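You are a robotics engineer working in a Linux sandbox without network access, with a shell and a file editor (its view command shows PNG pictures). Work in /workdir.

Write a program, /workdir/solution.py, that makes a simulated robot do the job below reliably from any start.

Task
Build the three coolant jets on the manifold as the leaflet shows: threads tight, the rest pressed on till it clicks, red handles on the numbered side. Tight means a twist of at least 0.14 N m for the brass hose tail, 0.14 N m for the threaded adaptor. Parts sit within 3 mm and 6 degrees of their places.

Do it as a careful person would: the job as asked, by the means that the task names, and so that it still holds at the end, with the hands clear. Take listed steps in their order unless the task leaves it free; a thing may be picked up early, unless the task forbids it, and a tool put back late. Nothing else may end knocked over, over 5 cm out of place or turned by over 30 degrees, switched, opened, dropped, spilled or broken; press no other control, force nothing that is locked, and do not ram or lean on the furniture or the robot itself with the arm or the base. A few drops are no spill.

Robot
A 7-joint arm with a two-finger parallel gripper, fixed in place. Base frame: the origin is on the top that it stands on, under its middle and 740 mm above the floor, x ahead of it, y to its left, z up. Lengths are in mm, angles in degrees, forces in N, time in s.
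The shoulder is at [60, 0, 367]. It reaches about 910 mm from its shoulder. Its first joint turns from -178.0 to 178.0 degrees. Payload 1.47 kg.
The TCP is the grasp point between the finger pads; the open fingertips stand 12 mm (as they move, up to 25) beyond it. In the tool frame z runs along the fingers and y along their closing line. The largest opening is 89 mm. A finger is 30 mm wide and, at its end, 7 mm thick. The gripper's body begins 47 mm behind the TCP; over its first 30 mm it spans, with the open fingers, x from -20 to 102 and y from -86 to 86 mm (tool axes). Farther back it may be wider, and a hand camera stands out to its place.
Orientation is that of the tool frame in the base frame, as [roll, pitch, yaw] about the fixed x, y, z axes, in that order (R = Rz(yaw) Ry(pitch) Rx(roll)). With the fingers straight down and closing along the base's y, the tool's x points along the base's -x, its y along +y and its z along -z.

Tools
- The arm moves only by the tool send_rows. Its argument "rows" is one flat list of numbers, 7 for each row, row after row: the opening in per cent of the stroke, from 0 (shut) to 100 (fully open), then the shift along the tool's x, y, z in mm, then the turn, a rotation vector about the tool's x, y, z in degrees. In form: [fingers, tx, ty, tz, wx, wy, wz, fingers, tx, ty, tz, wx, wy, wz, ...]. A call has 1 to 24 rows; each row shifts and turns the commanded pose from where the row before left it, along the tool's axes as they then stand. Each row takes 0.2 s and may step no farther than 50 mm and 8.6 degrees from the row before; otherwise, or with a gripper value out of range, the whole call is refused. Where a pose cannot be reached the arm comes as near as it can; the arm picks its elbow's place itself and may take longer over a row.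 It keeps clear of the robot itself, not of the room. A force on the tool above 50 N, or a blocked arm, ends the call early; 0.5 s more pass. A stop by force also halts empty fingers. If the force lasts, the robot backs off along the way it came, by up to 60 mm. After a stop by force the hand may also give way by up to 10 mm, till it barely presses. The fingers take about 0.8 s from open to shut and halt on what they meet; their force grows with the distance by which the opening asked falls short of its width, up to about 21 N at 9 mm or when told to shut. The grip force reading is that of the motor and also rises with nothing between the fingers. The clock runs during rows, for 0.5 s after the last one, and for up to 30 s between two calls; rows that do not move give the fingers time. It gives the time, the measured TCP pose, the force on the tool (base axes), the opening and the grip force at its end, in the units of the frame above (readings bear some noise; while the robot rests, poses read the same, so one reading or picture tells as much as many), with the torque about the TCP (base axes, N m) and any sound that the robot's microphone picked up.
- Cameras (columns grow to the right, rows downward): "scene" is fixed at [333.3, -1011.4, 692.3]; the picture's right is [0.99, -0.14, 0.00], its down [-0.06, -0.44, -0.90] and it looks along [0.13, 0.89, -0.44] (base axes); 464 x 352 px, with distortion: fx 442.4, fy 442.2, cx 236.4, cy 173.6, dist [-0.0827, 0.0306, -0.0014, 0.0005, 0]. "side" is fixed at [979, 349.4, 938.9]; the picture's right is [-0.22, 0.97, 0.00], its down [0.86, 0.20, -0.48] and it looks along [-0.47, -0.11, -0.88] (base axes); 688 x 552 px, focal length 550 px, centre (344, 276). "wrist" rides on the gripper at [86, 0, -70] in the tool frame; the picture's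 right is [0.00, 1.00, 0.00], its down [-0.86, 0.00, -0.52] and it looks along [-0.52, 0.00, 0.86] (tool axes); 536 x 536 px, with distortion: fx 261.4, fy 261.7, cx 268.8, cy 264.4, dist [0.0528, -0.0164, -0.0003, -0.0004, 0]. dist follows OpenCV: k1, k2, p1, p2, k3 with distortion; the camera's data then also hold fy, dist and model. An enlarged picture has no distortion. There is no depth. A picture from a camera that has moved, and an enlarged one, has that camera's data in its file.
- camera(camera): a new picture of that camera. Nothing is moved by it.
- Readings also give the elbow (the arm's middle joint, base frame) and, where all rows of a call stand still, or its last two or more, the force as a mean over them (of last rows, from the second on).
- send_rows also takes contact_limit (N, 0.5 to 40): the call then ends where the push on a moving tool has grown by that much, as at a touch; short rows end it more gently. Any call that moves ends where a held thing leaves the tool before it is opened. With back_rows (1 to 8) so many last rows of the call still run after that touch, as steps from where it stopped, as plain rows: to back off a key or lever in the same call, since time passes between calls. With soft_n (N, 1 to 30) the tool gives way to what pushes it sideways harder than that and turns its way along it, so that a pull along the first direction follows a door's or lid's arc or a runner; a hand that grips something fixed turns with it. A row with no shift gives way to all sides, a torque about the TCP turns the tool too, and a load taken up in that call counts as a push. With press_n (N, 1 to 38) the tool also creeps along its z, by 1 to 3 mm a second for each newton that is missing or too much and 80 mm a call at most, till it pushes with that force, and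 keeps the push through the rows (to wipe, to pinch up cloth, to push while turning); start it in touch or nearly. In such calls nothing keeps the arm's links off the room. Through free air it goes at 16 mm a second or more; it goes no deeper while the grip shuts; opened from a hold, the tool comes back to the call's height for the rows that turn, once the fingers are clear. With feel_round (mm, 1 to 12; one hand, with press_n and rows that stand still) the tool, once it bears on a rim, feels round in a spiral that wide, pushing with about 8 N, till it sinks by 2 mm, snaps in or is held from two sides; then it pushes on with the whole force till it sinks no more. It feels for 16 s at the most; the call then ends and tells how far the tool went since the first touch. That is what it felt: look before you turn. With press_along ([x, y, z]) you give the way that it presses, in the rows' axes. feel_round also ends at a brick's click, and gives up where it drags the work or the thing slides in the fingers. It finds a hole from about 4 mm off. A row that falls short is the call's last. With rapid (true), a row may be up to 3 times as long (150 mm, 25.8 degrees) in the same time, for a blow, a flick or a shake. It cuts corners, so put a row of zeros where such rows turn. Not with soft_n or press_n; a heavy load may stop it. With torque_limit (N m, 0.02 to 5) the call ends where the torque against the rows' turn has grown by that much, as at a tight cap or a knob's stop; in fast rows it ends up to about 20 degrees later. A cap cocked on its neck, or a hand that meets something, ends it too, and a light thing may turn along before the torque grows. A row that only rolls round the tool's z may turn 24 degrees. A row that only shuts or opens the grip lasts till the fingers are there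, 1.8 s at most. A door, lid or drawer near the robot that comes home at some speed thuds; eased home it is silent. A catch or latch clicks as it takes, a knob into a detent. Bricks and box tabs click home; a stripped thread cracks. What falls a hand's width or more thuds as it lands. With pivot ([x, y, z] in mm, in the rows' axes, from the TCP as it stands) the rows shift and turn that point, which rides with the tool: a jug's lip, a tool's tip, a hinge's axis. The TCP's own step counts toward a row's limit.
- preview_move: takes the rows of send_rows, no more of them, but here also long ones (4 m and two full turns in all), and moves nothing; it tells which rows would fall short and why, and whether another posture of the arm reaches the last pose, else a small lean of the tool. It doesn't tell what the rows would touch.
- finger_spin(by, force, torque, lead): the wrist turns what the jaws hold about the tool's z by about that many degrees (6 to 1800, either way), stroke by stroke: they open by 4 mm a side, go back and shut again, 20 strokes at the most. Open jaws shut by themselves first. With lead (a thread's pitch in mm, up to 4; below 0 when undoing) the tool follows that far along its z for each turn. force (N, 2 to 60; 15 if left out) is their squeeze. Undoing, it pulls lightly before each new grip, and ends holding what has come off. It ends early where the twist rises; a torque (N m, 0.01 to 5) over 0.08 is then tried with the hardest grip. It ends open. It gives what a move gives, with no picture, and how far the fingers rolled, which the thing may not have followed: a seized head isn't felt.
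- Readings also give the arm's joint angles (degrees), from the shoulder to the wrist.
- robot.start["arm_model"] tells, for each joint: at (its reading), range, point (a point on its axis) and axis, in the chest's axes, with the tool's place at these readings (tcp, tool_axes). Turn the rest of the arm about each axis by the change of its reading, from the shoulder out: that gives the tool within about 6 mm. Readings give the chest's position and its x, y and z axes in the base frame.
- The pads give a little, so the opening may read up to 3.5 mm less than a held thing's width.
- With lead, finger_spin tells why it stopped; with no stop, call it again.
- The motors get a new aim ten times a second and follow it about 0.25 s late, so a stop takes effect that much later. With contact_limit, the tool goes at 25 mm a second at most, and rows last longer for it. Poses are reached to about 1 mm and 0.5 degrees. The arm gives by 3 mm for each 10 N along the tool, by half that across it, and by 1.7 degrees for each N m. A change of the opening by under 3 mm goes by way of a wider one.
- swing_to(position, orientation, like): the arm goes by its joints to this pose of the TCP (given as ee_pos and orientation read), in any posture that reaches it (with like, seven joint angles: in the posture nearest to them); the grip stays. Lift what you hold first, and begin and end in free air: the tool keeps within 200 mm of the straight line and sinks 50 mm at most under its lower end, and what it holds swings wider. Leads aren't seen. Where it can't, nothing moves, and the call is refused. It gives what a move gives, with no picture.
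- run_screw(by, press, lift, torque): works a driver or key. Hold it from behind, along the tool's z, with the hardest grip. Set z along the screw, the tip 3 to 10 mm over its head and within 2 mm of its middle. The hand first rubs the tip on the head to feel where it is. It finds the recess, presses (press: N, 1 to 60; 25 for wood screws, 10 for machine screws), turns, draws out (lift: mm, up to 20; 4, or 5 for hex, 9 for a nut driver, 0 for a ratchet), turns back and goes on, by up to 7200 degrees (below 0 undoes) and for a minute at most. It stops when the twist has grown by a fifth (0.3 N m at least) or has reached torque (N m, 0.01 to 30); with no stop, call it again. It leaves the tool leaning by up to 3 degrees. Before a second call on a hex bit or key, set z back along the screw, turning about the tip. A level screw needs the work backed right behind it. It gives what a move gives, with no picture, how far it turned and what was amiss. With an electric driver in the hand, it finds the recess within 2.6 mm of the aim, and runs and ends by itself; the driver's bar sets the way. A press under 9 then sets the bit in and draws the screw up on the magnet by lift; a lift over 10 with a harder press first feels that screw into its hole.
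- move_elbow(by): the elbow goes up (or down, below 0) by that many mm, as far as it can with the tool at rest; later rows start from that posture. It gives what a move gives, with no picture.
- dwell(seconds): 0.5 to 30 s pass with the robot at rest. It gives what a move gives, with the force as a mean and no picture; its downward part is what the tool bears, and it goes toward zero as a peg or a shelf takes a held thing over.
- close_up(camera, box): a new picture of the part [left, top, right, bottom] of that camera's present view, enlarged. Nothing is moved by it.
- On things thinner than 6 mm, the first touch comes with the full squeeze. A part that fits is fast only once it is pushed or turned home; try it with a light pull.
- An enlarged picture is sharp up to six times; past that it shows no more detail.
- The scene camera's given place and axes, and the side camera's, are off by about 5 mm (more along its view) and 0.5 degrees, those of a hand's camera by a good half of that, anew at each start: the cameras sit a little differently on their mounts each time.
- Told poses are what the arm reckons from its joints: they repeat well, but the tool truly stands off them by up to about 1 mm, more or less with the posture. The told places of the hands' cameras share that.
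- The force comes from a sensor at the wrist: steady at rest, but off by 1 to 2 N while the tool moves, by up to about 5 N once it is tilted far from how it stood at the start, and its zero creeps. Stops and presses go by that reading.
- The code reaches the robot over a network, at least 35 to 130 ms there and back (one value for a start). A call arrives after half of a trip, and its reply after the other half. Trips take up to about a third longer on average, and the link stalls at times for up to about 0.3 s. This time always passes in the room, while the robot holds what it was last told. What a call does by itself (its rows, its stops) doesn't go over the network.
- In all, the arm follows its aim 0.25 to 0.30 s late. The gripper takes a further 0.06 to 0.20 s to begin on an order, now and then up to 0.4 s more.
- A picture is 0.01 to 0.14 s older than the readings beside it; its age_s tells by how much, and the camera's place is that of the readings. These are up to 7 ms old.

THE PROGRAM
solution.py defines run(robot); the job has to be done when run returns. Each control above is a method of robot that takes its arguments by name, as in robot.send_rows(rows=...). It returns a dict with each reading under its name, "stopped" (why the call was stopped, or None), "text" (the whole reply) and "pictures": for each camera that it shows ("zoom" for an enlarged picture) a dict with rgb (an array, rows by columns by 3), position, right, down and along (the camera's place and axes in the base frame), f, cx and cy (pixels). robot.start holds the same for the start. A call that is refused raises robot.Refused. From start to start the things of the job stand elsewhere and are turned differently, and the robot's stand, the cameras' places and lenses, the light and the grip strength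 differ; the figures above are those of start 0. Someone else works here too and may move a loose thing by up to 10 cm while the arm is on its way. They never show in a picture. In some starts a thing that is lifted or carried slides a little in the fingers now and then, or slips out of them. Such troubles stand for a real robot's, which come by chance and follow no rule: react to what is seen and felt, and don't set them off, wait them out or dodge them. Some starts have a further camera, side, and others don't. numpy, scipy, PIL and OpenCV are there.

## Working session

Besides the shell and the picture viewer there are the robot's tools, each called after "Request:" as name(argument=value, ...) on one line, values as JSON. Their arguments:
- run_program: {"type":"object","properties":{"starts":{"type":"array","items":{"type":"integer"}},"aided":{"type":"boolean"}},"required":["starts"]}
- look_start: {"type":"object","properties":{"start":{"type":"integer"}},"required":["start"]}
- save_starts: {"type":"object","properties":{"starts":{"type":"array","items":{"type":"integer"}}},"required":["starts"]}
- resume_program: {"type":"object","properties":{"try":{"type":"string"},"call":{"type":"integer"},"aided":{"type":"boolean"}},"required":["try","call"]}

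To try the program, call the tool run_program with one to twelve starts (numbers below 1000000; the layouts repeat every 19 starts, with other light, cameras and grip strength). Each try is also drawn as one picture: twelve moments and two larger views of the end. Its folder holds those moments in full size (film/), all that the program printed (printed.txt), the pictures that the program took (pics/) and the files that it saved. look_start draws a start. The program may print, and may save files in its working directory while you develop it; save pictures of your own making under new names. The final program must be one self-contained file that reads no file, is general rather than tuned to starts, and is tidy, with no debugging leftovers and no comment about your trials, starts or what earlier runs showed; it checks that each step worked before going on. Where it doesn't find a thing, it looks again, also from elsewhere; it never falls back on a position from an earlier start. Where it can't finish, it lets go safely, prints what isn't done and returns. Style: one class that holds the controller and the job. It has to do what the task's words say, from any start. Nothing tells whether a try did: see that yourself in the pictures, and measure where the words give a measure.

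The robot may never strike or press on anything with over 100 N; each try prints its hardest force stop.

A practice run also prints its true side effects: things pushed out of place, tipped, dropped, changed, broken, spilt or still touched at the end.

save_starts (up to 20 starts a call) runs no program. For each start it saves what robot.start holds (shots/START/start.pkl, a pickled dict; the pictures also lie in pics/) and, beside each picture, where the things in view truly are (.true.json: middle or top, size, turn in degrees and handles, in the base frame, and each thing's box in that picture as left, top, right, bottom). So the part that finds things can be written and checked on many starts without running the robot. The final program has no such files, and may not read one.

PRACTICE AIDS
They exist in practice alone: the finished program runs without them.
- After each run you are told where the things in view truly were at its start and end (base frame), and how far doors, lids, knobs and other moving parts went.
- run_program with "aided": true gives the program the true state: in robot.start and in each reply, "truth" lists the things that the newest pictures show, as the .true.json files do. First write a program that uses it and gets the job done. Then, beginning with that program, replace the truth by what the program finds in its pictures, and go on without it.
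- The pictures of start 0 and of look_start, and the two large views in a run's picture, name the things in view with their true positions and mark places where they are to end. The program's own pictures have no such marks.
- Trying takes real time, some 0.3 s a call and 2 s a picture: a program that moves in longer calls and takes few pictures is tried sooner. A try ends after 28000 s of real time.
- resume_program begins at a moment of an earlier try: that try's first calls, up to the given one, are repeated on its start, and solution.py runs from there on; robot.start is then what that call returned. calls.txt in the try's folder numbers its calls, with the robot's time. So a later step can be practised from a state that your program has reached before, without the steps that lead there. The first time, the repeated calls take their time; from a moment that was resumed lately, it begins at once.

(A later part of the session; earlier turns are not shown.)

```bash
cd /workdir; cat dev/src/10_head.py dev/src/20_shapes.py dev/src/30_vision.py
```

```text
"""Builds three coolant jets on a manifold. Lengths are in mm, angles in degrees.

A tool pose is (x, y, z, yaw, tilt): the closing line stays level, the hand camera looks toward
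yaw, and a positive tilt raises the camera's side of the hand. A thing's pose is the place of its
foot and a rotation whose z runs from the foot to the top.
"""
from types import SimpleNamespace as Record

import cv2
import numpy as np
from scipy.optimize import least_squares
from scipy.spatial.transform import Rotation

UP = np.array([0.0, 0.0, 1.0])
FINGERS_DOWN = np.diag([-1.0, 1.0, -1.0])
STROKE = 89.0
FINGERTIP = 24.8
PORT_PITCH = 70.0
BLOCK_TOP = 36.0
PLATE_TOP = 6.0
STRIP_TOP = 12.0
ELBOW_ROOM = 160.0


# Geometry

def turn(axis, angle):
    """Rotation matrices about a coordinate axis (0, 1 or 2) for one angle or an array of them."""
    angle = np.radians(angle)
    i, j = (axis + 1) % 3, (axis + 2) % 3
    matrix = np.zeros(np.shape(angle) + (3, 3))
    matrix[..., axis, axis] = 1
    matrix[..., i, i] = matrix[..., j, j] = np.cos(angle)
    matrix[..., j, i] = np.sin(angle)
    matrix[..., i, j] = -np.sin(angle)
    return matrix


def rotvec(vector):
    return Rotation.from_rotvec(vector, degrees=True).as_matrix()


def wrap(angle, period=360.0):
    return (angle + period / 2) % period - period / 2


def heading(vector):
    return np.degrees(np.arctan2(vector[..., 1], vector[..., 0]))


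def level(angle):
    """The level unit vector with this heading."""
    return turn(2, angle)[..., 0]


def length(vector):
    return np.linalg.norm(vector, axis=-1)


def unit(vector):
    return vector / np.maximum(length(vector), 1e-9)[..., None]


def tool_axes(pose):
    pose = np.asarray(pose, float)
    return turn(2, pose[..., 3]) @ FINGERS_DOWN @ turn(1, pose[..., 4])


def raised(pose, by):
    return pose + np.array([0, 0, by, 0, 0])


# Shapes: a turned profile of (z, radius), prisms of (corners, z from, z to), rings of (x, z, radius)

def ball(centre):
    return [(centre + z, np.sqrt(9.75 ** 2 - z * z)) for z in (-6.5, -4.6, -2.4, 0, 2, 3.8, 5.3)]


def socket(z):
    return [(z, 12.2), (z + 1.5, 12.75), (z + 9, 12.75), (z + 13, 11.3), (z + 17.7, 7.3)]


def oblong(half_x, half_y, y=0.0):
    return np.array([[half_x, y - half_y], [half_x, y + half_y], [-half_x, y + half_y], [-half_x, y - half_y]])


def shape(profile=(), prisms=(), rings=(), **facts):
    profile = np.array(profile, float).reshape(-1, 2)
    return Record(profile=profile, prisms=prisms, rings=rings, **facts)


def part_shape(name, colour, profile, bore, prisms=(), **facts):
    height, rim = profile[-1]
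    return shape(profile, prisms, [(0, height, rim), (0, height, bore)], name=name, colour=colour,
                 height=height, **facts)


HEXAGON = level(30.0 + 60 * np.arange(6))[:, :2] * 12.5 / np.cos(np.pi / 6)
THREAD = [(0, 7.3), (1, 7.8), (10, 7.8)]
BARBS = [(21, 5.6), (25.9, 5.6), (26, 6.6), (33, 5.6), (33.1, 6.6), (40, 5.6), (40.1, 6.6), (46.6, 5.6)]

TAIL = part_shape("brass hose tail", "yellow", THREAD + BARBS, 4.3, [(HEXAGON, 10, 21)], symmetry=60)
ADAPTOR = part_shape("threaded adaptor", "black", THREAD + [(21, 7.3)] + ball(31.2), 6,
                     [(HEXAGON, 10, 21)], symmetry=60)
VALVE = part_shape("coolant valve", "black",
                   socket(0)[:-1] + [(14, 11.4), (32.5, 11.4), (34.5, 9.8), (34.6, 7.3)] + ball(45.2), 6,
                   [(oblong(2.5, 3.6, -16.9), 14.5, 35.5)], symmetry=360)
GREY = part_shape("long grey hose piece", "grey",
                  socket(0) + [(20.4, 8.5)] + socket(20.5) + ball(47.2), 6, symmetry=0)
GREEN = part_shape("short green hose piece", "green", socket(0) + ball(26.7), 6, symmetry=0)
NOZZLE = part_shape("yellow nozzle", "yellow", socket(0) + [(38, 4.2)], 2.9, symmetry=0)

MANIFOLD = shape(prisms=[(oblong(159.5, 34.2), 0, PLATE_TOP), (oblong(129.5, 18.7), PLATE_TOP, BLOCK_TOP)],
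                 rings=[(PORT_PITCH * (i - 1.5), BLOCK_TOP, 9.0) for i in range(4)])
STRIP = shape(prisms=[(oblong(112.5, 20), 0, STRIP_TOP)],
              rings=[(57.5 * (i - 1.5), STRIP_TOP, 8.7) for i in range(4)])
LEAFLET = shape(prisms=[(oblong(210.5, 151, 151), -0.3, 0)], lean=60.0)


def inside(form, points):
    """Which points, in the shape's own frame, lie within it."""
    z = points[..., 2]
    hit = np.zeros(z.shape, bool)
    if len(form.profile):
        radius = np.interp(z, *form.profile.T, left=0, right=0)
        hit |= length(points[..., :2]) < radius - 0.15
    for corners, low, high in form.prisms:
        sides = unit(np.roll(corners, -1, 0) - corners)
        normals = np.c_[sides[:, 1], -sides[:, 0]]
        within = (points[..., :2] @ normals.T < (corners * normals).sum(1) - 0.15).all(-1)
        hit |= within & (z > low + 0.15) & (z < high - 0.15)
    return hit


def outline(form, eye, spacing):
    """Points and tangents of the edges that show from eye, all in the shape's own frame."""
    points, tangents = [], []

    def circle(x, z, radius):
        way = level(np.linspace(0, 360, max(16, int(2 * np.pi * radius / min(spacing, 2))), endpoint=False))
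        return way * radius + [x, 0, z], np.cross(UP, way) * 2 * np.pi * radius / len(way), way

    def line(a, b):
        count = max(1, int(round(length(b - a) / spacing)))
        points.append(a + np.outer((np.arange(count) + 0.5) / count, b - a))
        tangents.append(np.tile((b - a) / count, (count, 1)))

    for x, z, radius in form.rings:
        if eye[2] > z:
            rim, along, _ = circle(x, z, radius)
            points.append(rim)
            tangents.append(along)
    if len(form.profile):
        steps = np.diff(np.vstack([[0, 0], form.profile, [form.height, 0]]), axis=0)
        for i, (z, radius) in enumerate(form.profile):
            (dz0, dr0), (dz1, dr1) = steps[i], steps[i + 1]
            if dr0 * dz1 > dr1 * dz0 and not (dz1 == 0 and eye[2] > z):
                rim, along, way = circle(0, z, radius)
                below = ((way * dz0 - UP * dr0) * (eye - rim)).sum(1) > 0
                above = ((way * dz1 - UP * dr1) * (eye - rim)).sum(1) > 0
                keep = (below != above) | (below & above & (i == 0))
                points.append(rim[keep])
                tangents.append(along[keep])
            if dz1 > 0.5:
                cosine = (radius - dr1 / dz1 * (z - eye[2])) / max(length(eye[:2]), 1e-6)
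                for side in (1, -1) if abs(cosine) < 1 else ():
                    way = level(heading(eye) + side * np.degrees(np.arccos(cosine)))
                    line(way * radius + UP * z, way * (radius + dr1) + UP * (z + dz1))
    for corners, low, high in form.prisms:
        corners = np.c_[corners, np.zeros(len(corners))]
        following = np.roll(corners, -1, 0)
        facing = (np.cross(following - corners, UP) * (eye - corners)).sum(1) > 0
        for i, (a, b) in enumerate(zip(corners, following)):
            if facing[i] or eye[2] > high:
                line(a + UP * high, b + UP * high)
            if facing[i] or eye[2] < low:
                line(a + UP * low, b + UP * low)
            if facing[i] != facing[i - 1]:
                line(a + UP * low, a + UP * high)
    points, tangents = np.vstack(points), np.vstack(tangents)
    rays = points[:, None] + unit(eye - points)[:, None] * np.arange(0.8, 50, 1.5)[:, None]
    shown = ~inside(form, rays).any(1)
    return points[shown], tangents[shown]


# Pictures

def make_view(picture):
    axes = np.array([picture["right"], picture["down"], picture["along"]], float).T
    return Record(rgb=np.asarray(picture["rgb"]), eye=np.array(picture["position"], float), axes=axes,
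                  focal=np.array([picture["f"], picture.get("fy", picture["f"])], float),
                  centre=np.array([picture["cx"], picture["cy"]], float), dist=picture.get("dist"),
                  free=None, cache={})


def project(view, points):
    local = (points - view.eye) @ view.axes
    flat = local[..., :2] / np.maximum(local[..., 2:], 1e-3)
    if view.dist is not None:
        k1, k2, p1, p2 = view.dist[:4]
        x, y = np.moveaxis(np.clip(flat, -1.8, 1.8), -1, 0)
        r2 = x * x + y * y
        gain = 1 + k1 * r2 + k2 * r2 * r2
        flat = np.stack([x * gain + 2 * p1 * x * y + p2 * (r2 + 2 * x * x),
                         y * gain + 2 * p2 * x * y + p1 * (r2 + 2 * y * y)], -1)
    return np.clip(flat * view.focal + view.centre, -2e4, 2e4)


def on_plane(view, pixels, z):
    """Where these pixels of an undistorted view meet the level plane at height z."""
    flat = (np.asarray(pixels, float) - view.centre) / view.focal
    rays = np.concatenate([flat, np.ones_like(flat[..., :1])], -1) @ view.axes.T
    return view.eye + rays * ((z - view.eye[2]) / np.minimum(rays[..., 2:], -0.02))


def scale_at(view, point):
    """Pixels per mm."""
    return view.focal[0] / max((point - view.eye) @ view.axes[:, 2], 1.0)


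def sample(image, pixels):
    grid = pixels.astype(np.float32).reshape(len(pixels), -1, 2)
    values = cv2.remap(image, grid[..., 0], grid[..., 1], cv2.INTER_LINEAR)
    return values.reshape(pixels.shape[:-1] + image.shape[2:])


def in_sight(view, pixels):
    free = np.ones(view.rgb.shape[:2], np.float32) if view.free is None else view.free
    return sample(free, pixels) > 0.99


def tone(rgb):
    return np.log(rgb.astype(np.float32) + 12)


def greenness(rgb):
    tones = tone(rgb)
    return tones[..., 1] - 0.7 * tones[..., 0] - 0.3 * tones[..., 2]


def gradients(view, blur):
    """Colour gradients, and a field of doubled edge directions that saturates above the grain."""
    blur = float(np.clip(round(blur * 2) / 2, 0.7, 4))
    if blur not in view.cache:
        smooth = cv2.GaussianBlur(tone(view.rgb), (0, 0), blur)
        gx, gy = cv2.Sobel(smooth, -1, 1, 0), cv2.Sobel(smooth, -1, 0, 1)
        xx, yy, xy = (gx * gx).sum(2), (gy * gy).sum(2), (gx * gy).sum(2)
        floor = 8 * np.median(xx + yy) + 0.004 / blur ** 2
        field = np.dstack([xx - yy, 2 * xy]) / (xx + yy + floor)[..., None]
        if view.free is not None:
            field *= view.free[..., None]
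        view.cache[blur] = Record(gx=gx, gy=gy, floor=floor, field=field.astype(np.float32))
    return view.cache[blur]


def contour(view, form, foot, axes, spacing=1.2):
    """A shape's edges in a view: own points, pixels, normals, and weights that add up to 1."""
    points, tangents = outline(form, (view.eye - foot) @ axes, spacing)
    pixels = project(view, points @ axes.T + foot)
    along = project(view, (points + 0.1 * tangents) @ axes.T + foot) - pixels
    normals = unit(along)[:, ::-1] * [1, -1]
    return Record(points=points, pixels=pixels, normals=normals, weights=length(along) / length(along).sum(),
                  doubled=np.c_[normals[:, 0] ** 2 - normals[:, 1] ** 2, 2 * normals.prod(1)])


def match(view, edges, blur, reach):
    """The shift in pixels at which a contour lies best on the picture's edges, and its score."""
    field = gradients(view, blur).field
    step = max(1.0, blur * 0.8)
    offsets = np.arange(-int(reach / step), int(reach / step) + 1) * step
    shifts = np.stack(np.meshgrid(offsets, offsets), -1).reshape(-1, 2)
    shifts = shifts[length(shifts) <= reach + 1e-6]
    values = sample(field, shifts[:, None] + edges.pixels)
    scores = values.reshape(len(shifts), -1) @ (edges.doubled * edges.weights[:, None]).ravel().astype(np.float32)
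    return shifts[scores.argmax()], float(scores.max())


def agreement(view, edges, blur):
    """How well the unhidden part of a contour lies on edges (at most 1)."""
    weights = edges.weights * in_sight(view, edges.pixels)
    values = (sample(gradients(view, blur).field, edges.pixels) * edges.doubled).sum(1)
    return float(values @ weights / max(weights.sum(), 0.6))


def nearest_edges(view, edges, blur, reach):
    """For each contour point the picture's edge next to it, and a weight for how clear that is."""
    grads = gradients(view, blur)
    offsets = np.linspace(-reach, reach, 25)
    pixels = edges.pixels[:, None] + offsets[:, None] * edges.normals[:, None]
    across = length(sample(grads.gx, pixels) * edges.normals[:, None, :1]
                    + sample(grads.gy, pixels) * edges.normals[:, None, 1:])
    peaks = (across[:, 1:-1] >= across[:, :-2]) & (across[:, 1:-1] > across[:, 2:])
    merit = peaks * np.sqrt(across[:, 1:-1]) * np.exp(-(offsets[1:-1] / reach) ** 2 * 1.5)
    best, rows = merit.argmax(1) + 1, np.arange(len(pixels))
    before, top, after = (across[rows, best + k] for k in (-1, 0, 1))
    fine = np.clip(0.5 * (after - before) / np.maximum(2 * top - before - after, 1e-6), -0.5, 0.5)
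    found = pixels[rows, best] + (fine * (offsets[1] - offsets[0]))[:, None] * edges.normals
    clear = np.clip((sample(grads.field, found) * edges.doubled).sum(1), 0, 1)
    return found, clear * edges.weights * peaks.any(1) * in_sight(view, found)


def refine(view, form, foot, axes, shifts, turns, spacing=1.2, reaches=(2.0, 1.2, 0.7, 0.5)):
    """Draws a pose onto the picture's edges, free to shift along and turn about the given directions."""
    pivot = UP * getattr(form, "height", 0) / 2
    scale = scale_at(view, foot + axes @ pivot)
    blur = 0.2 * scale
    shifts, turns = np.reshape(shifts, (-1, 3)), np.reshape(turns, (-1, 3))
    for reach in reaches:
        edges = contour(view, form, foot, axes, spacing)
        reach = max(reach * scale, 1.5 + reach)
        found, weights = nearest_edges(view, edges, blur, reach)
        middle = foot + axes @ pivot
        arms = (edges.points - pivot) @ axes.T
        moves = [np.tile(way, (len(arms), 1)) for way in shifts] + [np.cross(way, arms) / 12 for way in turns]
        slopes = np.stack([((project(view, middle + arms + 0.1 * move) - edges.pixels) * edges.normals).sum(1)
                           for move in moves], 1) * 10
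        errors = ((found - edges.pixels) * edges.normals).sum(1)
        change = np.zeros(len(moves))
        for width in (0.6, 0.4, 0.25, 0.25):
            robust = weights / (1 + ((errors - slopes @ change) / (width * reach)) ** 2)
            normal = slopes.T @ (slopes * robust[:, None]) + np.eye(len(moves)) * 1e-4 * scale ** 2
            change = np.linalg.solve(normal, slopes.T @ (robust * errors))
        axes = rotvec(np.degrees(change[len(shifts):] @ turns / 12)) @ axes
        foot = middle + change[:len(shifts)] @ shifts - axes @ pivot
    score = agreement(view, contour(view, form, foot, axes, spacing), blur)
    return Record(form=form, foot=foot, axes=axes, score=score)


def seek(view, form, poses, reach, spacing=1.5, grain=0.5, keep=1):
    """Slides each pose over the level plane to where it matches best; gives the best few."""
    results = []
    for foot, axes in poses:
        middle = foot + axes[:, 2] * getattr(form, "height", 0) / 2
        scale = scale_at(view, middle)
        shift, score = match(view, contour(view, form, foot, axes, spacing), grain * scale, reach * scale)
        moved = on_plane(view, project(view, middle) + shift, middle[2]) - middle
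        results.append(Record(form=form, foot=foot + moved, axes=axes, score=score))
    return sorted(results, key=lambda fit: -fit.score)[:keep]


def green_bars(view, shoulder):
    """Places within reach where a view shows a green bar like the manifold's plate: (score, middle, yaw)."""
    cell = 4.0
    steps = np.arange(-210, 210) * cell
    grid = np.dstack([*np.meshgrid(steps + shoulder[0], steps + shoulder[1]), np.full((420, 420), PLATE_TOP)])
    pixels = project(view, grid)
    seen = in_sight(view, pixels) & (unit(grid - view.eye) @ view.axes[:, 2] > 0.5)
    if seen.sum() < 100:
        return []
    green = sample(greenness(view.rgb), pixels)
    green = np.clip(cv2.GaussianBlur((green - np.median(green[seen])) * seen, (0, 0), 1), 0, 0.25)
    window = np.dstack(np.meshgrid(np.arange(-50, 51), np.arange(-50, 51))) * cell
    yaws = np.arange(0, 180, 5.0)
    scores = []
    for yaw in yaws:
        along, across = np.moveaxis(window @ turn(2, yaw)[:2, :2], -1, 0)
        masks = [(abs(along - at) < 52) & (abs(across) < 32) for at in (-104, 0, 104)]
        masks.append((abs(along) < 195) & (abs(across) < 80) & ((abs(across) > 48) | (abs(along) > 170)))
        *thirds, around = [cv2.filter2D(green, -1, (mask / mask.sum()).astype(np.float32)) for mask in masks]
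        scores.append((np.min(thirds, 0) + np.mean(thirds, 0)) / 2 - around)
    best = np.max(scores, 0) * (abs(length(grid[..., :2] - shoulder[:2]) - 460) < 260)
    bars = []
    for _ in range(2):
        i, j = np.unravel_index(best.argmax(), best.shape)
        bars.append((float(best[i, j]), grid[i, j] * [1, 1, 0], yaws[np.argmax([s[i, j] for s in scores])]))
        best[length(grid - grid[i, j]) < 160] = 0
    return bars
```

```bash
cd /workdir; cat dev/src/40_arm.py dev/src/50_control.py
```

```text
# The arm and what is in its way

def arm_frames(model, joints):
    """Joint points, joint axes, and the tool's place and axes, from the chest, at these angles."""
    axes, shift = np.eye(3), np.zeros(3)
    points, lines = [], []
    for point, line, step in zip(model.points, model.axes, rotvec(model.axes * (joints - model.at)[:, None])):
        points.append(axes @ point + shift)
        lines.append(axes @ line)
        shift = shift + axes @ (point - step @ point)
        axes = axes @ step
    return np.array(points), np.array(lines), axes @ model.tcp + shift, axes @ model.tool


def follow(model, joints, poses, rounds=3):
    """The joint angles and joint points along poses, by least joint motion; None if out of reach."""
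    track = []
    for place, axes in zip(poses[:, :3] - model.chest, tool_axes(poses)):
        for attempt in range(rounds + 1):
            points, lines, tcp, tool = arm_frames(model, joints)
            error = np.r_[(place - tcp) / 300, Rotation.from_matrix(axes @ tool.T).as_rotvec()]
            if length(error) < 0.004:
                break
            if attempt == rounds:
                return None
            jacobian = np.vstack([np.cross(lines, tcp - points).T / 300, lines.T])
            step = jacobian.T @ np.linalg.solve(jacobian @ jacobian.T + 4e-4 * np.eye(6), error)
            joints = joints + np.degrees(step / max(1.0, abs(step).max() / 0.4))
        if (joints < model.limits[:, 0]).any() or (joints > model.limits[:, 1]).any():
            return None
        track.append((joints, points + model.chest))
    return np.array([joints for joints, _ in track]), np.array([points for _, points in track])


def in_steps(poses, step=45.0, angle=8.0):
    """The poses after the first, with more between them so that no step is longer than given."""
    dense = []
    for start, end in zip(poses[:-1], poses[1:]):
        change = end - start
        count = int(np.ceil(max(length(change[:3]) / step, length(change[3:]) / angle, 1e-6)))
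        dense.extend(start + change * (k + 1) / count for k in range(count))
    return np.array(dense)


def hand_boxes(gap):
    """Boxes (low corner, high corner) in the tool frame that enclose the hand at this opening."""
    tip = FINGERTIP - 55 + np.sqrt(55 ** 2 - (gap / 2 - 8.2) ** 2) + 0.2
    boxes = [((-22, -52, -90), (30, 52, -47)), ((-36, -52, -150), (36, 52, -90)),
             ((-58, -19, -127), (-34, 19, -88)), ((70, -15, -108), (106, 15, -60)),
             ((30, -6, -130), (80, 6, -95)), ((-40, -40, -290), (40, 40, -150))]
    for side in (1, -1):
        for half, out, low, high in ((15, 7, -13, 0), (15, 14, -42, -13), (16, 24, -55, -42), (9, 50, -85, -55)):
            inner, outer = sorted((side * gap / 2, side * (gap / 2 + out)))
            boxes.append(((-half, inner, tip + low), (half, outer, tip + high)))
    return np.array(boxes, float)


def skin(boxes):
    """Points on the faces of boxes, the closer together the nearer a box is to the fingertips."""
    points = []
    for low, high in boxes:
        counts = np.ceil((high - low) / np.interp(high[2], [-150, -40, 0], [30, 14, 8])).astype(int) + 1
        grid = np.stack(np.meshgrid(*map(np.linspace, low, high, counts)), -1).reshape(-1, 3)
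        points.append(grid[(np.isclose(grid, low) | np.isclose(grid, high)).any(1)])
    return np.vstack(points)


def solid(centre, half, axes=np.eye(3), radius=0.0, owner=None):
    """A box, widened all round its z by a radius."""
    centre, half = np.array(centre, float), np.array(half, float)
    extent = abs(axes) @ (half + [radius, radius, 0])
    return Record(centre=centre, half=half, axes=axes, radius=radius, owner=owner,
                  low=centre - extent, high=centre + extent)


def solids_of(thing):
    """Solids that enclose a thing."""
    form, solids = thing.form, []
    if len(form.profile):
        half = form.height / 2
        solids.append(solid(thing.foot + thing.axes[:, 2] * half, (0, 0, half), thing.axes,
                            form.profile[:, 1].max(), thing))
    for corners, low, high in form.prisms:
        first, last = np.r_[corners.min(0), low], np.r_[corners.max(0), high]
        centre, half = thing.foot + thing.axes @ (first + last) / 2, (last - first) / 2
        if len(corners) == 4:
            solids.append(solid(centre, half, thing.axes, 0, thing))
        else:
            solids.append(solid(centre, half * UP, thing.axes, length(corners).max(), thing))
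    return solids


def distances(clouds, solids, cap=30.0):
    """The least distance from each cloud of points to each solid, up to a cap."""
    result = np.full((len(clouds), len(solids)), cap)
    low, high = clouds.min(1), clouds.max(1)
    for k, body in enumerate(solids):
        near = ((low < body.high + cap) & (high > body.low - cap)).all(1)
        if near.any():
            local = np.maximum(abs((clouds[near] - body.centre) @ body.axes) - body.half, 0)
            side = np.maximum(np.hypot(local[..., 0], local[..., 1]) - body.radius, 0)
            result[near, k] = np.minimum(np.hypot(side, local[..., 2]).min(1), cap)
    return result


def carried(points, poses):
    """Where points of the tool frame are at each pose."""
    return points @ np.swapaxes(tool_axes(poses), 1, 2) + poses[:, None, :3]


STAND = [solid((-5, 45, 80), (136, 176, 21)), solid((0, 0, 30), (0, 0, 30), radius=112),
         solid((60, 0, 108), (0, 0, 8), radius=66), solid((60, 0, 265), (0, 0, 165), radius=56),
         solid((-95, 170, 600), (0, 0, 500), radius=45)]


class JetBuilder:
    """Moves the arm, looks, and builds the jets."""

    def __init__(self, robot):
        self.robot = robot
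        self.state = robot.start
        self.opening = 100.0
        self.heard = ""
        told = robot.start["arm_model"]
        self.model = Record(at=np.array(told["at"]), points=np.array(told["point"]), axes=unit(np.array(told["axis"])),
                            limits=np.array(told["range"]) + [4, -4], tcp=np.array(told["tcp"]),
                            tool=Rotation.from_matrix(np.array(told["tool_axes"]).T).as_matrix(),
                            chest=np.array(robot.start["chest position"], float))
        self.shoulder = self.model.chest + self.model.points[0]
        self.lens = make_view(robot.start["pictures"]["wrist"])
        self.mount = Record(place=(self.lens.eye - self.tcp) @ self.axes, axes=self.axes.T @ self.lens.axes)
        self.mount_error = np.zeros(6)
        self.skins = {}
        self.fixtures = []
        self.manifold = self.strip = self.leaflet = None
        self.loose = []
        self.ports = []
        self.held = None

    # Moving

    @property
    def tcp(self):
        return np.array(self.state["ee_pos"], float)

    @property
    def axes(self):
        return Rotation.from_euler("xyz", self.state["orientation"], degrees=True).as_matrix()

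    @property
    def joints(self):
        return np.array(self.state["joint angles"], float)

    @property
    def pose(self):
        yaw = heading(self.axes[:, 1]) - 90
        tilt = np.degrees(np.arctan2(-self.axes[:, 2] @ level(yaw), -self.axes[2, 2]))
        expected = self.bearing(self.tcp) + 180 - self.joints[6]
        return np.r_[self.tcp, expected + wrap(yaw - expected), tilt]

    def bearing(self, place):
        return heading(place[..., :3] - self.shoulder)

    def radius(self, place):
        return length(place[..., :2] - self.shoulder[:2])

    def call(self, control, **arguments):
        reply = getattr(self.robot, control)(**arguments)
        if "ee_pos" in reply:
            self.state = reply
        self.heard += " ".join(line for line in reply["text"].splitlines() if line.startswith("heard"))
        return reply

    def rows(self, poses):
        place, axes, rows = self.tcp, self.axes, []
        for pose, following in zip(poses, tool_axes(poses)):
            spin = Rotation.from_matrix(axes.T @ following).as_rotvec(degrees=True)
            rows.append([self.opening, *((pose[:3] - place) @ axes), *spin])
            place, axes = pose[:3], following
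        return rows

    def send(self, rows, **options):
        """Sends rows in as many calls as it takes; gives the reason if they were stopped."""
        for first in range(0, len(rows), 24):
            reply = self.call("send_rows", rows=[float(v) for row in rows[first:first + 24] for v in row], **options)
            if reply["stopped"]:
                return reply["stopped"]
        return None

    def still(self, count=1):
        return [[self.opening, 0, 0, 0, 0, 0, 0]] * count

    def move(self, *poses, step=45.0, **options):
        """Goes through poses in straight lines; tells whether it got to the last."""
        poses = np.array([self.pose, *poses])
        stopped = self.send(self.rows(in_steps(poses, step, 7.0)) + self.still(2), **options)
        return not stopped and length(self.tcp - poses[-1, :3]) < 4

    def set_gap(self, gap):
        self.opening = float(np.clip(100 * gap / STROKE, 0, 100))
        self.send(self.still())

    # Planning ways

    def obstacles(self, without=()):
        things = self.loose + [part for port in self.ports for part in port.parts]
        solids = STAND + self.fixtures + [body for thing in things for body in solids_of(thing)]
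        return [body for body in solids if not any(body.owner is thing for thing in without)]

    def hand_points(self, gap, load=None):
        """Points on the hand, and on what it holds, in the tool frame."""
        gap = round(gap)
        if gap not in self.skins:
            self.skins[gap] = skin(hand_boxes(gap))
        if load is None:
            return self.skins[gap]
        rims = [level(np.arange(0, 360, 30)) * radius + UP * z for z, radius in load.form.profile[::2]]
        corners = [np.c_[corners, np.full(len(corners), z)] for corners, *ends in load.form.prisms for z in ends]
        return np.vstack([self.skins[gap], np.vstack(rims + corners) @ load.axes.T + load.foot])

    def arm_track(self, joints, poses, solids):
        """The joint angles along poses, if the arm can follow them and its links stay clear."""
        track = follow(self.model, joints, poses)
        if track is None:
            return None
        angles, points = track
        links = points[:, 5, None] + (points[:, 3] - points[:, 5])[:, None] * np.linspace(0, 1, 7)[:, None]
        if distances(links, solids, cap=60).min() < 52 or links[..., 2].min() < 60:
            return None
        elbow = (points[:, 3] - self.shoulder)[:, :2]
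        ahead = level(self.bearing(poses))[:, :2]
        astray = length(elbow - ahead * np.maximum((elbow * ahead).sum(1), 0)[:, None])
        return None if astray.max() > max(ELBOW_ROOM, astray[0] + 5) else angles

    def nearest_yaws(self, pose):
        """The pose with its yaw counted in the ways that the last joint may allow."""
        facing = self.bearing(pose) + 180
        offset = wrap(pose[3] - facing)
        offsets = [offset] + ([offset - 360 * np.sign(offset)] if abs(offset) > 150 else [])
        return [np.r_[pose[:3], facing + each, pose[4]] for each in offsets]

    def ways(self, start, goal):
        """Ways from start to goal as lists of poses, the low and direct ones first."""
        def at(pose, z, radius=None):
            place = pose[:3] if radius is None else self.shoulder + level(self.bearing(pose)) * radius
            return np.r_[place[:2], z, pose[3:]]

        yield [start, goal]
        lowest = max(start[2], goal[2])
        for z in [lowest] + [z for z in (130, 170, 220, 280, 350, 430) if z > lowest + 15]:
            yield [start, at(start, z), at(goal, z), goal]
            first, last = (at(pose, z, np.clip(self.radius(pose), 310, 580)) for pose in (start, goal))
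            middle = at((first + last) / 2, z, (self.radius(first) + self.radius(last)) / 2)
            yield [start, at(start, z), first, middle, last, at(goal, z), goal]
            yield [start, first, middle, last, goal]

    def route(self, start, joints, goal, points, solids, margin=14.0):
        """A clear way for the hand's points from start to goal, and the joint angles at its end."""
        for goal in self.nearest_yaws(goal):
            ends = distances(carried(points, np.array([start, goal])), solids, margin)
            needed = np.maximum(ends.min(0) - 2, 0.5)
            for way in self.ways(start, goal):
                poses = in_steps(np.array(way), 20.0, 10.0)
                clouds = carried(points, poses)
                if clouds[..., 2].min() < 10 or (distances(clouds, solids, margin) < needed).any():
                    continue
                angles = self.arm_track(joints, poses, solids)
                if angles is not None:
                    return Record(way=way[1:], joints=angles[-1])
        return None

    def allowed(self, poses):
        """Asks the robot whether it can follow these poses from where it is."""
        dense = in_steps(np.array([self.pose, *poses]), 400.0, 45.0)[:24]
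        reply = self.call("preview_move", rows=[float(v) for row in self.rows(dense) for v in row])
        return "would fall short" not in reply["text"]

    def plain_joints(self, pose):
        """Joint angles for a pose with the elbow up, or None if that does not reach it."""
        bearing = self.bearing(pose)
        seed = np.array([bearing, 10.0, 0, 110, 0, 60, wrap(bearing + 180 - pose[3])])
        track = follow(self.model, seed, pose[None], rounds=14)
        return None if track is None else track[0][0]

    def take_posture(self, bearing):
        """Rises well clear of the bench and swings into the elbow-up posture."""
        self.move(raised(self.pose, max(0.0, 400 - self.tcp[2])))
        pose = np.r_[(self.shoulder + 400 * level(bearing))[:2], 400, bearing + 180, 10]
        self.call("swing_to", position=pose[:3].tolist(), like=self.plain_joints(pose).tolist(),
                  orientation=Rotation.from_matrix(tool_axes(pose)).as_euler("xyz", degrees=True).tolist())

    def go(self, goal):
        """Travels to a pose by a clear way; tells whether it got there."""
        points = self.hand_points(self.state["finger_gap"], self.held)
        route = self.route(self.pose, self.joints, goal, points, self.obstacles())
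        return route is not None and self.allowed(route.way) and self.move(*route.way)

    # Looking

    def aim(self, view, error):
        """Sets a hand-camera view's place from the tool's and the mount's error."""
        view.eye = view.tcp + view.tool @ (self.mount.place + error[:3])
        view.axes = view.tool @ rotvec(error[3:]) @ self.mount.axes
        return view

    def snap(self, target, half):
        """An enlarged picture of what lies round a point, by the hand's camera from where it is."""
        lens = self.aim(Record(**vars(self.lens), tcp=self.tcp, tool=self.axes), self.mount_error)
        rim = project(lens, target + level(np.arange(0, 360, 30)) * half)
        size = min(lens.rgb.shape[:2])
        side = np.clip(np.ptp(rim, axis=0).max(), size / 6, size)
        corner = np.clip((rim.min(0) + rim.max(0) - side) / 2, 0, np.array(lens.rgb.shape[1::-1]) - side)
        reply = self.call("close_up", camera="wrist", box=[int(v) for v in (*corner, *(corner + side))])
        view = make_view(reply["pictures"]["zoom"])
        view.tool = Rotation.from_matrix(view.axes @ self.mount.axes.T).as_matrix()
        view.tcp = view.eye - view.tool @ self.mount.place
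        self.aim(view, self.mount_error)
        view.free = np.ones(view.rgb.shape[:2], np.float32)
        boxes = hand_boxes(self.state["finger_gap"])
        for box in np.vstack([boxes[:1], boxes[6:]]):
            corners = np.stack(np.meshgrid(*box.T), -1).reshape(-1, 3) @ view.tool.T + view.tcp
            cv2.fillConvexPoly(view.free, cv2.convexHull(project(view, corners).astype(np.int32)), 0)
        return view

    def look(self, target, half, distance, yaws=None, tilts=(13, 0, 28, -15, 45), ahead=13.0):
        """Brings the camera over a point, which it then sees so far ahead of the tool's line, and takes a picture."""
        if yaws is None:
            yaws = self.bearing(target) + 180 + np.array([0, 45, -45, 90, -90])
        solids, points = self.obstacles(), self.hand_points(self.state["finger_gap"], self.held)
        for tilt in tilts:
            for yaw in yaws:
                pose = np.array([0, 0, 0, yaw, tilt], float)
                sight = np.array([-np.sin(np.radians(ahead)), 0, np.cos(np.radians(ahead))])
                pose[:3] = target - tool_axes(pose) @ (sight * distance + self.mount.place)
                clear = distances(carried(points, pose[None]), solids).min() > 20
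                if clear and self.plain_joints(pose) is not None and self.go(pose):
                    return self.snap(target, half)
        return None
```

```bash
cd /workdir; cat dev/src/60_survey.py dev/src/99_run.py dev/wrap.py dev/tl.py dev/mont.py dev/build.sh solution.py
```

```text
    # Finding the manifold and the fixed things

    def find_manifold(self):
        bars = [bar for picture in self.robot.start["pictures"].values()
                for bar in green_bars(make_view(picture), self.shoulder)]
        bars.sort(key=lambda bar: -bar[0])
        self.take_posture(np.clip(self.bearing(bars[0][1]), -75, 75) if bars else 0.0)
        for sideways in (0, 60, -60, 120, -120, None):
            for _, middle, yaw in bars[:4]:
                view = self.look(middle, 230, 480)
                if view is None:
                    continue
                poses = [(middle, turn(2, yaw + by)) for by in np.arange(-15, 15.1, 1.5)]
                fit = seek(view, MANIFOLD, poses, 90, spacing=6, grain=1.8)[0]
                fit = refine(view, MANIFOLD, fit.foot, fit.axes, np.eye(3), [UP], 4, (6, 4, 2.5, 1.5))
                if fit.score > 0.45:
                    return fit, view
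            if sideways is not None:
                self.move(np.r_[self.pose[:3], self.bearing(self.tcp) + 180 + sideways, 10])
                bars = green_bars(self.snap(self.tcp * [1, 1, 0], 2000), self.shoulder)
        return None, None

    def calibrate(self, fit, views):
        """Fits the manifold's place and the error of the camera's mount to several views together."""
        def manifold(values):
            return np.r_[values[:2], 0], turn(2, values[2])

        def errors(values):
            foot, axes = manifold(values)
            parts = [((project(self.aim(view, values[3:]), edges.points @ axes.T + foot) - found)
                      * edges.normals).sum(1) * np.sqrt(weights * len(weights)) / scale_at(view, foot)
                     for view, (edges, found, weights) in zip(views, observed)]
            return np.concatenate(parts + [values[3:] * [0.1, 0.1, 0.1, 2, 2, 2]])

        values = np.r_[fit.foot[:2], heading(fit.axes[:, 0]), self.mount_error]
        foot, axes = manifold(values)
        fits = []
        for view in views:
            rough = seek(view, MANIFOLD, [(foot, axes)], 14, spacing=4, grain=1.2)[0]
            fits.append(refine(view, MANIFOLD, rough.foot, axes, np.eye(3), [UP], 4, (4, 3, 2, 1.2)))
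        for reach in (1.5, 1.2, 1.0):
            observed = []
            for view, each in zip(views, fits):
                edges = contour(view, MANIFOLD, each.foot, each.axes, 4)
                observed.append((edges, *nearest_edges(view, edges, 1.0, 1.5 + reach * scale_at(view, foot))))
            values = least_squares(errors, values, loss="soft_l1", f_scale=0.4).x
            errors(values)
            foot, axes = manifold(values)
            fits = [Record(form=MANIFOLD, foot=foot, axes=axes)] * len(views)
        self.mount_error = values[3:]
        return fits[0]

    @staticmethod
    def lettering(view, manifold, side):
        """How strongly the block's long face on this side (1 or -1) shows dark signs under the ports."""
        along, z = np.meshgrid(np.arange(-14, 14, 0.5), np.arange(13, 31, 0.5))
        contrasts = []
        for x, _, _ in MANIFOLD.rings:
            face = np.dstack([along + x, np.full(z.shape, side * 18.7), z])
            pixels = project(view, face @ manifold.axes.T + manifold.foot)
            if in_sight(view, pixels).all():
                patch = cv2.GaussianBlur(sample(tone(view.rgb).mean(2), pixels), (0, 0), 1)
                contrasts.append(np.median(patch) - np.percentile(patch, 3))
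        return np.median(contrasts) if contrasts else 0.0

    def find_leaflet(self):
        """Finds the leaflet, and bars the room behind its face for the hand and the arm."""
        foot, axes = self.manifold.foot, self.manifold.axes
        poses = [(foot + axes[:, 1] * 190, axes @ turn(2, by) @ turn(0, LEAFLET.lean)) for by in np.arange(-24, 24.1, 2)]
        for sideways in (0, 25, -25):
            yaws = heading(axes[:, 1]) + sideways + np.array([0, 20, -20, 40, -40])
            view = self.look(foot + axes @ [0, 230, 80], 330, 480, yaws, (0, 10, -15), 28)
            if view is None:
                continue
            fit = seek(view, LEAFLET, poses, 130, spacing=8, grain=2.5)[0]
            fit = refine(view, LEAFLET, fit.foot, fit.axes, np.eye(3)[:2], [UP], 6, (12, 8, 5, 3))
            if fit.score > 0.4:
                self.leaflet = fit
                self.fixtures.append(solid(fit.foot + fit.axes @ [0, 150, -70], (215, 156, 72), fit.axes))
                depth = (fit.foot - foot) @ axes[:, 1] + 200
                break
        else:
            depth = 150
        self.fixtures.append(solid(foot + axes[:, 1] * (depth + 200), (2000, 200, 2000), axes))

    def find_fixtures(self):
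        """Finds the manifold, its numbered side, and the strip and the leaflet beside it."""
        fit, first = self.find_manifold()
        if fit is None:
            return False
        yaw, middle = heading(fit.axes[:, 0]), fit.foot * [1, 1, 0] + UP * 25
        sides = [self.look(middle, 150, 280, yaw + side * 90 + np.array([0, 20, -20, 40, -40]), (0, -10, 10), 27)
                 for side in (1, -1)]
        if None in sides:
            return False
        manifold = self.calibrate(fit, [first, *sides])
        if self.lettering(sides[0], manifold, -1) < self.lettering(sides[1], manifold, 1):
            manifold.axes = manifold.axes @ turn(2, 180)
        self.manifold = manifold
        self.fixtures = solids_of(manifold)
        poses = [(manifold.foot - manifold.axes[:, 1] * 100, manifold.axes @ turn(2, by)) for by in range(-12, 13, 2)]
        strip = seek(first, STRIP, poses, 60, spacing=5, grain=1.8)[0]
        strip = refine(first, STRIP, strip.foot, strip.axes, np.eye(3)[:2], [UP], 4, (5, 3, 2, 1.5))
        if strip.score > 0.4:
            self.strip = strip
            self.fixtures += solids_of(strip)
        self.find_leaflet()
        return True


def run(robot):
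    JetBuilder(robot).run()
import sys,pickle,time,os
sys.path.insert(0,'/workdir/dev')
import core
from core import *
LOG=open('log.txt','a')
def log(*a): print(*a,file=LOG,flush=True)
np.set_printoptions(precision=2,suppress=True,linewidth=200)
class Dev(JetBuilder):
    nview=0; ncall=0; truth=None
    def call(s,control,**k):
        r=super().call(control,**k); s.ncall+=1
        if r.get('truth') and r['pictures']: s.truth=r['truth']
        if control=='preview_move' and 'would fall short' in r['text']: log('   preview:',r['text'][:200])
        if r['stopped'] or 'heard' in r['text'] or control=='finger_spin': log('   #%d'%s.ncall,control,r.get('ee_pos'),r.get('ft_force'),[l[:110] for l in r['text'].split('\n') if not l.startswith(('time','ee_pos','orient','ft_','finger_gap','gripper_f','joint','elbow','chest','mean force'))])
        return r
    def snap(s,target,half):
        v=super().snap(target,half); s.nview+=1; v.n=s.nview
        pickle.dump(dict(view=Record(**{**vars(v),'free':v.free.astype(np.uint8)}),truth=s.truth,target=target,half=half,manifold=s.manifold,call=s.ncall,mount=s.mount,error=s.mount_error,held=s.held,gap=s.state['finger_gap']),open('v%03d.pkl'%s.nview,'wb'))
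        return v
import sys; sys.path.insert(0,'/workdir/dev')
from core import *
import pickle,time,glob
from mont import mont
np.set_printoptions(precision=2,suppress=True,linewidth=200)
def load(f):
    d=Record(**pickle.load(open(f,'rb'))); d.view.free=d.view.free.astype(np.float32); return d
def base(view): return (255*(view.rgb[...,::-1]/255.)**.7*(.6+.4*view.free[...,None])).astype(np.uint8).copy()
def draw(view,fit,im=None,col=(0,255,255),sp=None):
    im=base(view) if im is None else im
    for q in contour(view,fit.form,fit.foot,fit.axes,sp or (2 if len(fit.form.profile) else 6)).pixels: cv2.circle(im,tuple((q*16).astype(int)),12,col,-1,cv2.LINE_AA,4)
    return im
import sys,cv2,pickle,numpy as np
def load(f):
    if f.endswith('.pkl'): return list(pickle.load(open(f,'rb'))['pictures'].values())[0]['rgb'][...,::-1]
    return cv2.imread(f)
def mont(ims,n,s,out='/workdir/m1.png'):
    L=[]
    for i in ims:
        k=s/max(i.shape[:2]); j=cv2.resize(np.ascontiguousarray(i),None,fx=k,fy=k,interpolation=cv2.INTER_AREA)[:s,:s]; L.append(j)
    h=max(j.shape[0] for j in L); w=max(j.shape[1] for j in L)
    o=np.zeros((h*(-(-len(L)//n)),w*n,3),np.uint8)
    for k,j in enumerate(L): o[k//n*h:k//n*h+j.shape[0],k%n*w:k%n*w+j.shape[1]]=j
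    cv2.imwrite(out,o)
if __name__=='__main__': mont([load(f) for f in sys.argv[3:]],int(sys.argv[1]),int(sys.argv[2]))
cd /workdir; cat dev/src/*.py > dev/core.py; python3 -m py_compile dev/core.py
import sys
sys.path.insert(0,'/workdir/dev')
from wrap import *
def run(robot):
    s=Dev(robot); t=time.time()
    ok=s.find_fixtures(); m=s.manifold
    rel=lambda f: None if f is None else ((f.foot-m.foot)@m.axes,heading(f.axes[:,0]@m.axes).round(1),round(f.score,2))
    log('man',m.foot,heading(m.axes[:,0]).round(2),s.mount_error,'strip',rel(s.strip),'leaflet',rel(s.leaflet))
    pickle.dump((m,s.strip,s.leaflet,s.mount_error),open('fix.pkl','wb'))
    for u,v in ((-340,-70),(-340,130),(0,0),(340,130),(340,-70)):
        w=s.look(m.foot+m.axes@[u,v,0],190,400,tilts=(13,0,28,-15,-28,45))
        log(u,v,w is not None,s.pose,s.joints.round(),s.state['elbow'])
    j=s.joints; s.call('move_elbow',by=200); log('elbow',j.round(),s.joints.round(),s.state['elbow'],s.pose)
    log('time',time.time()-t)
```

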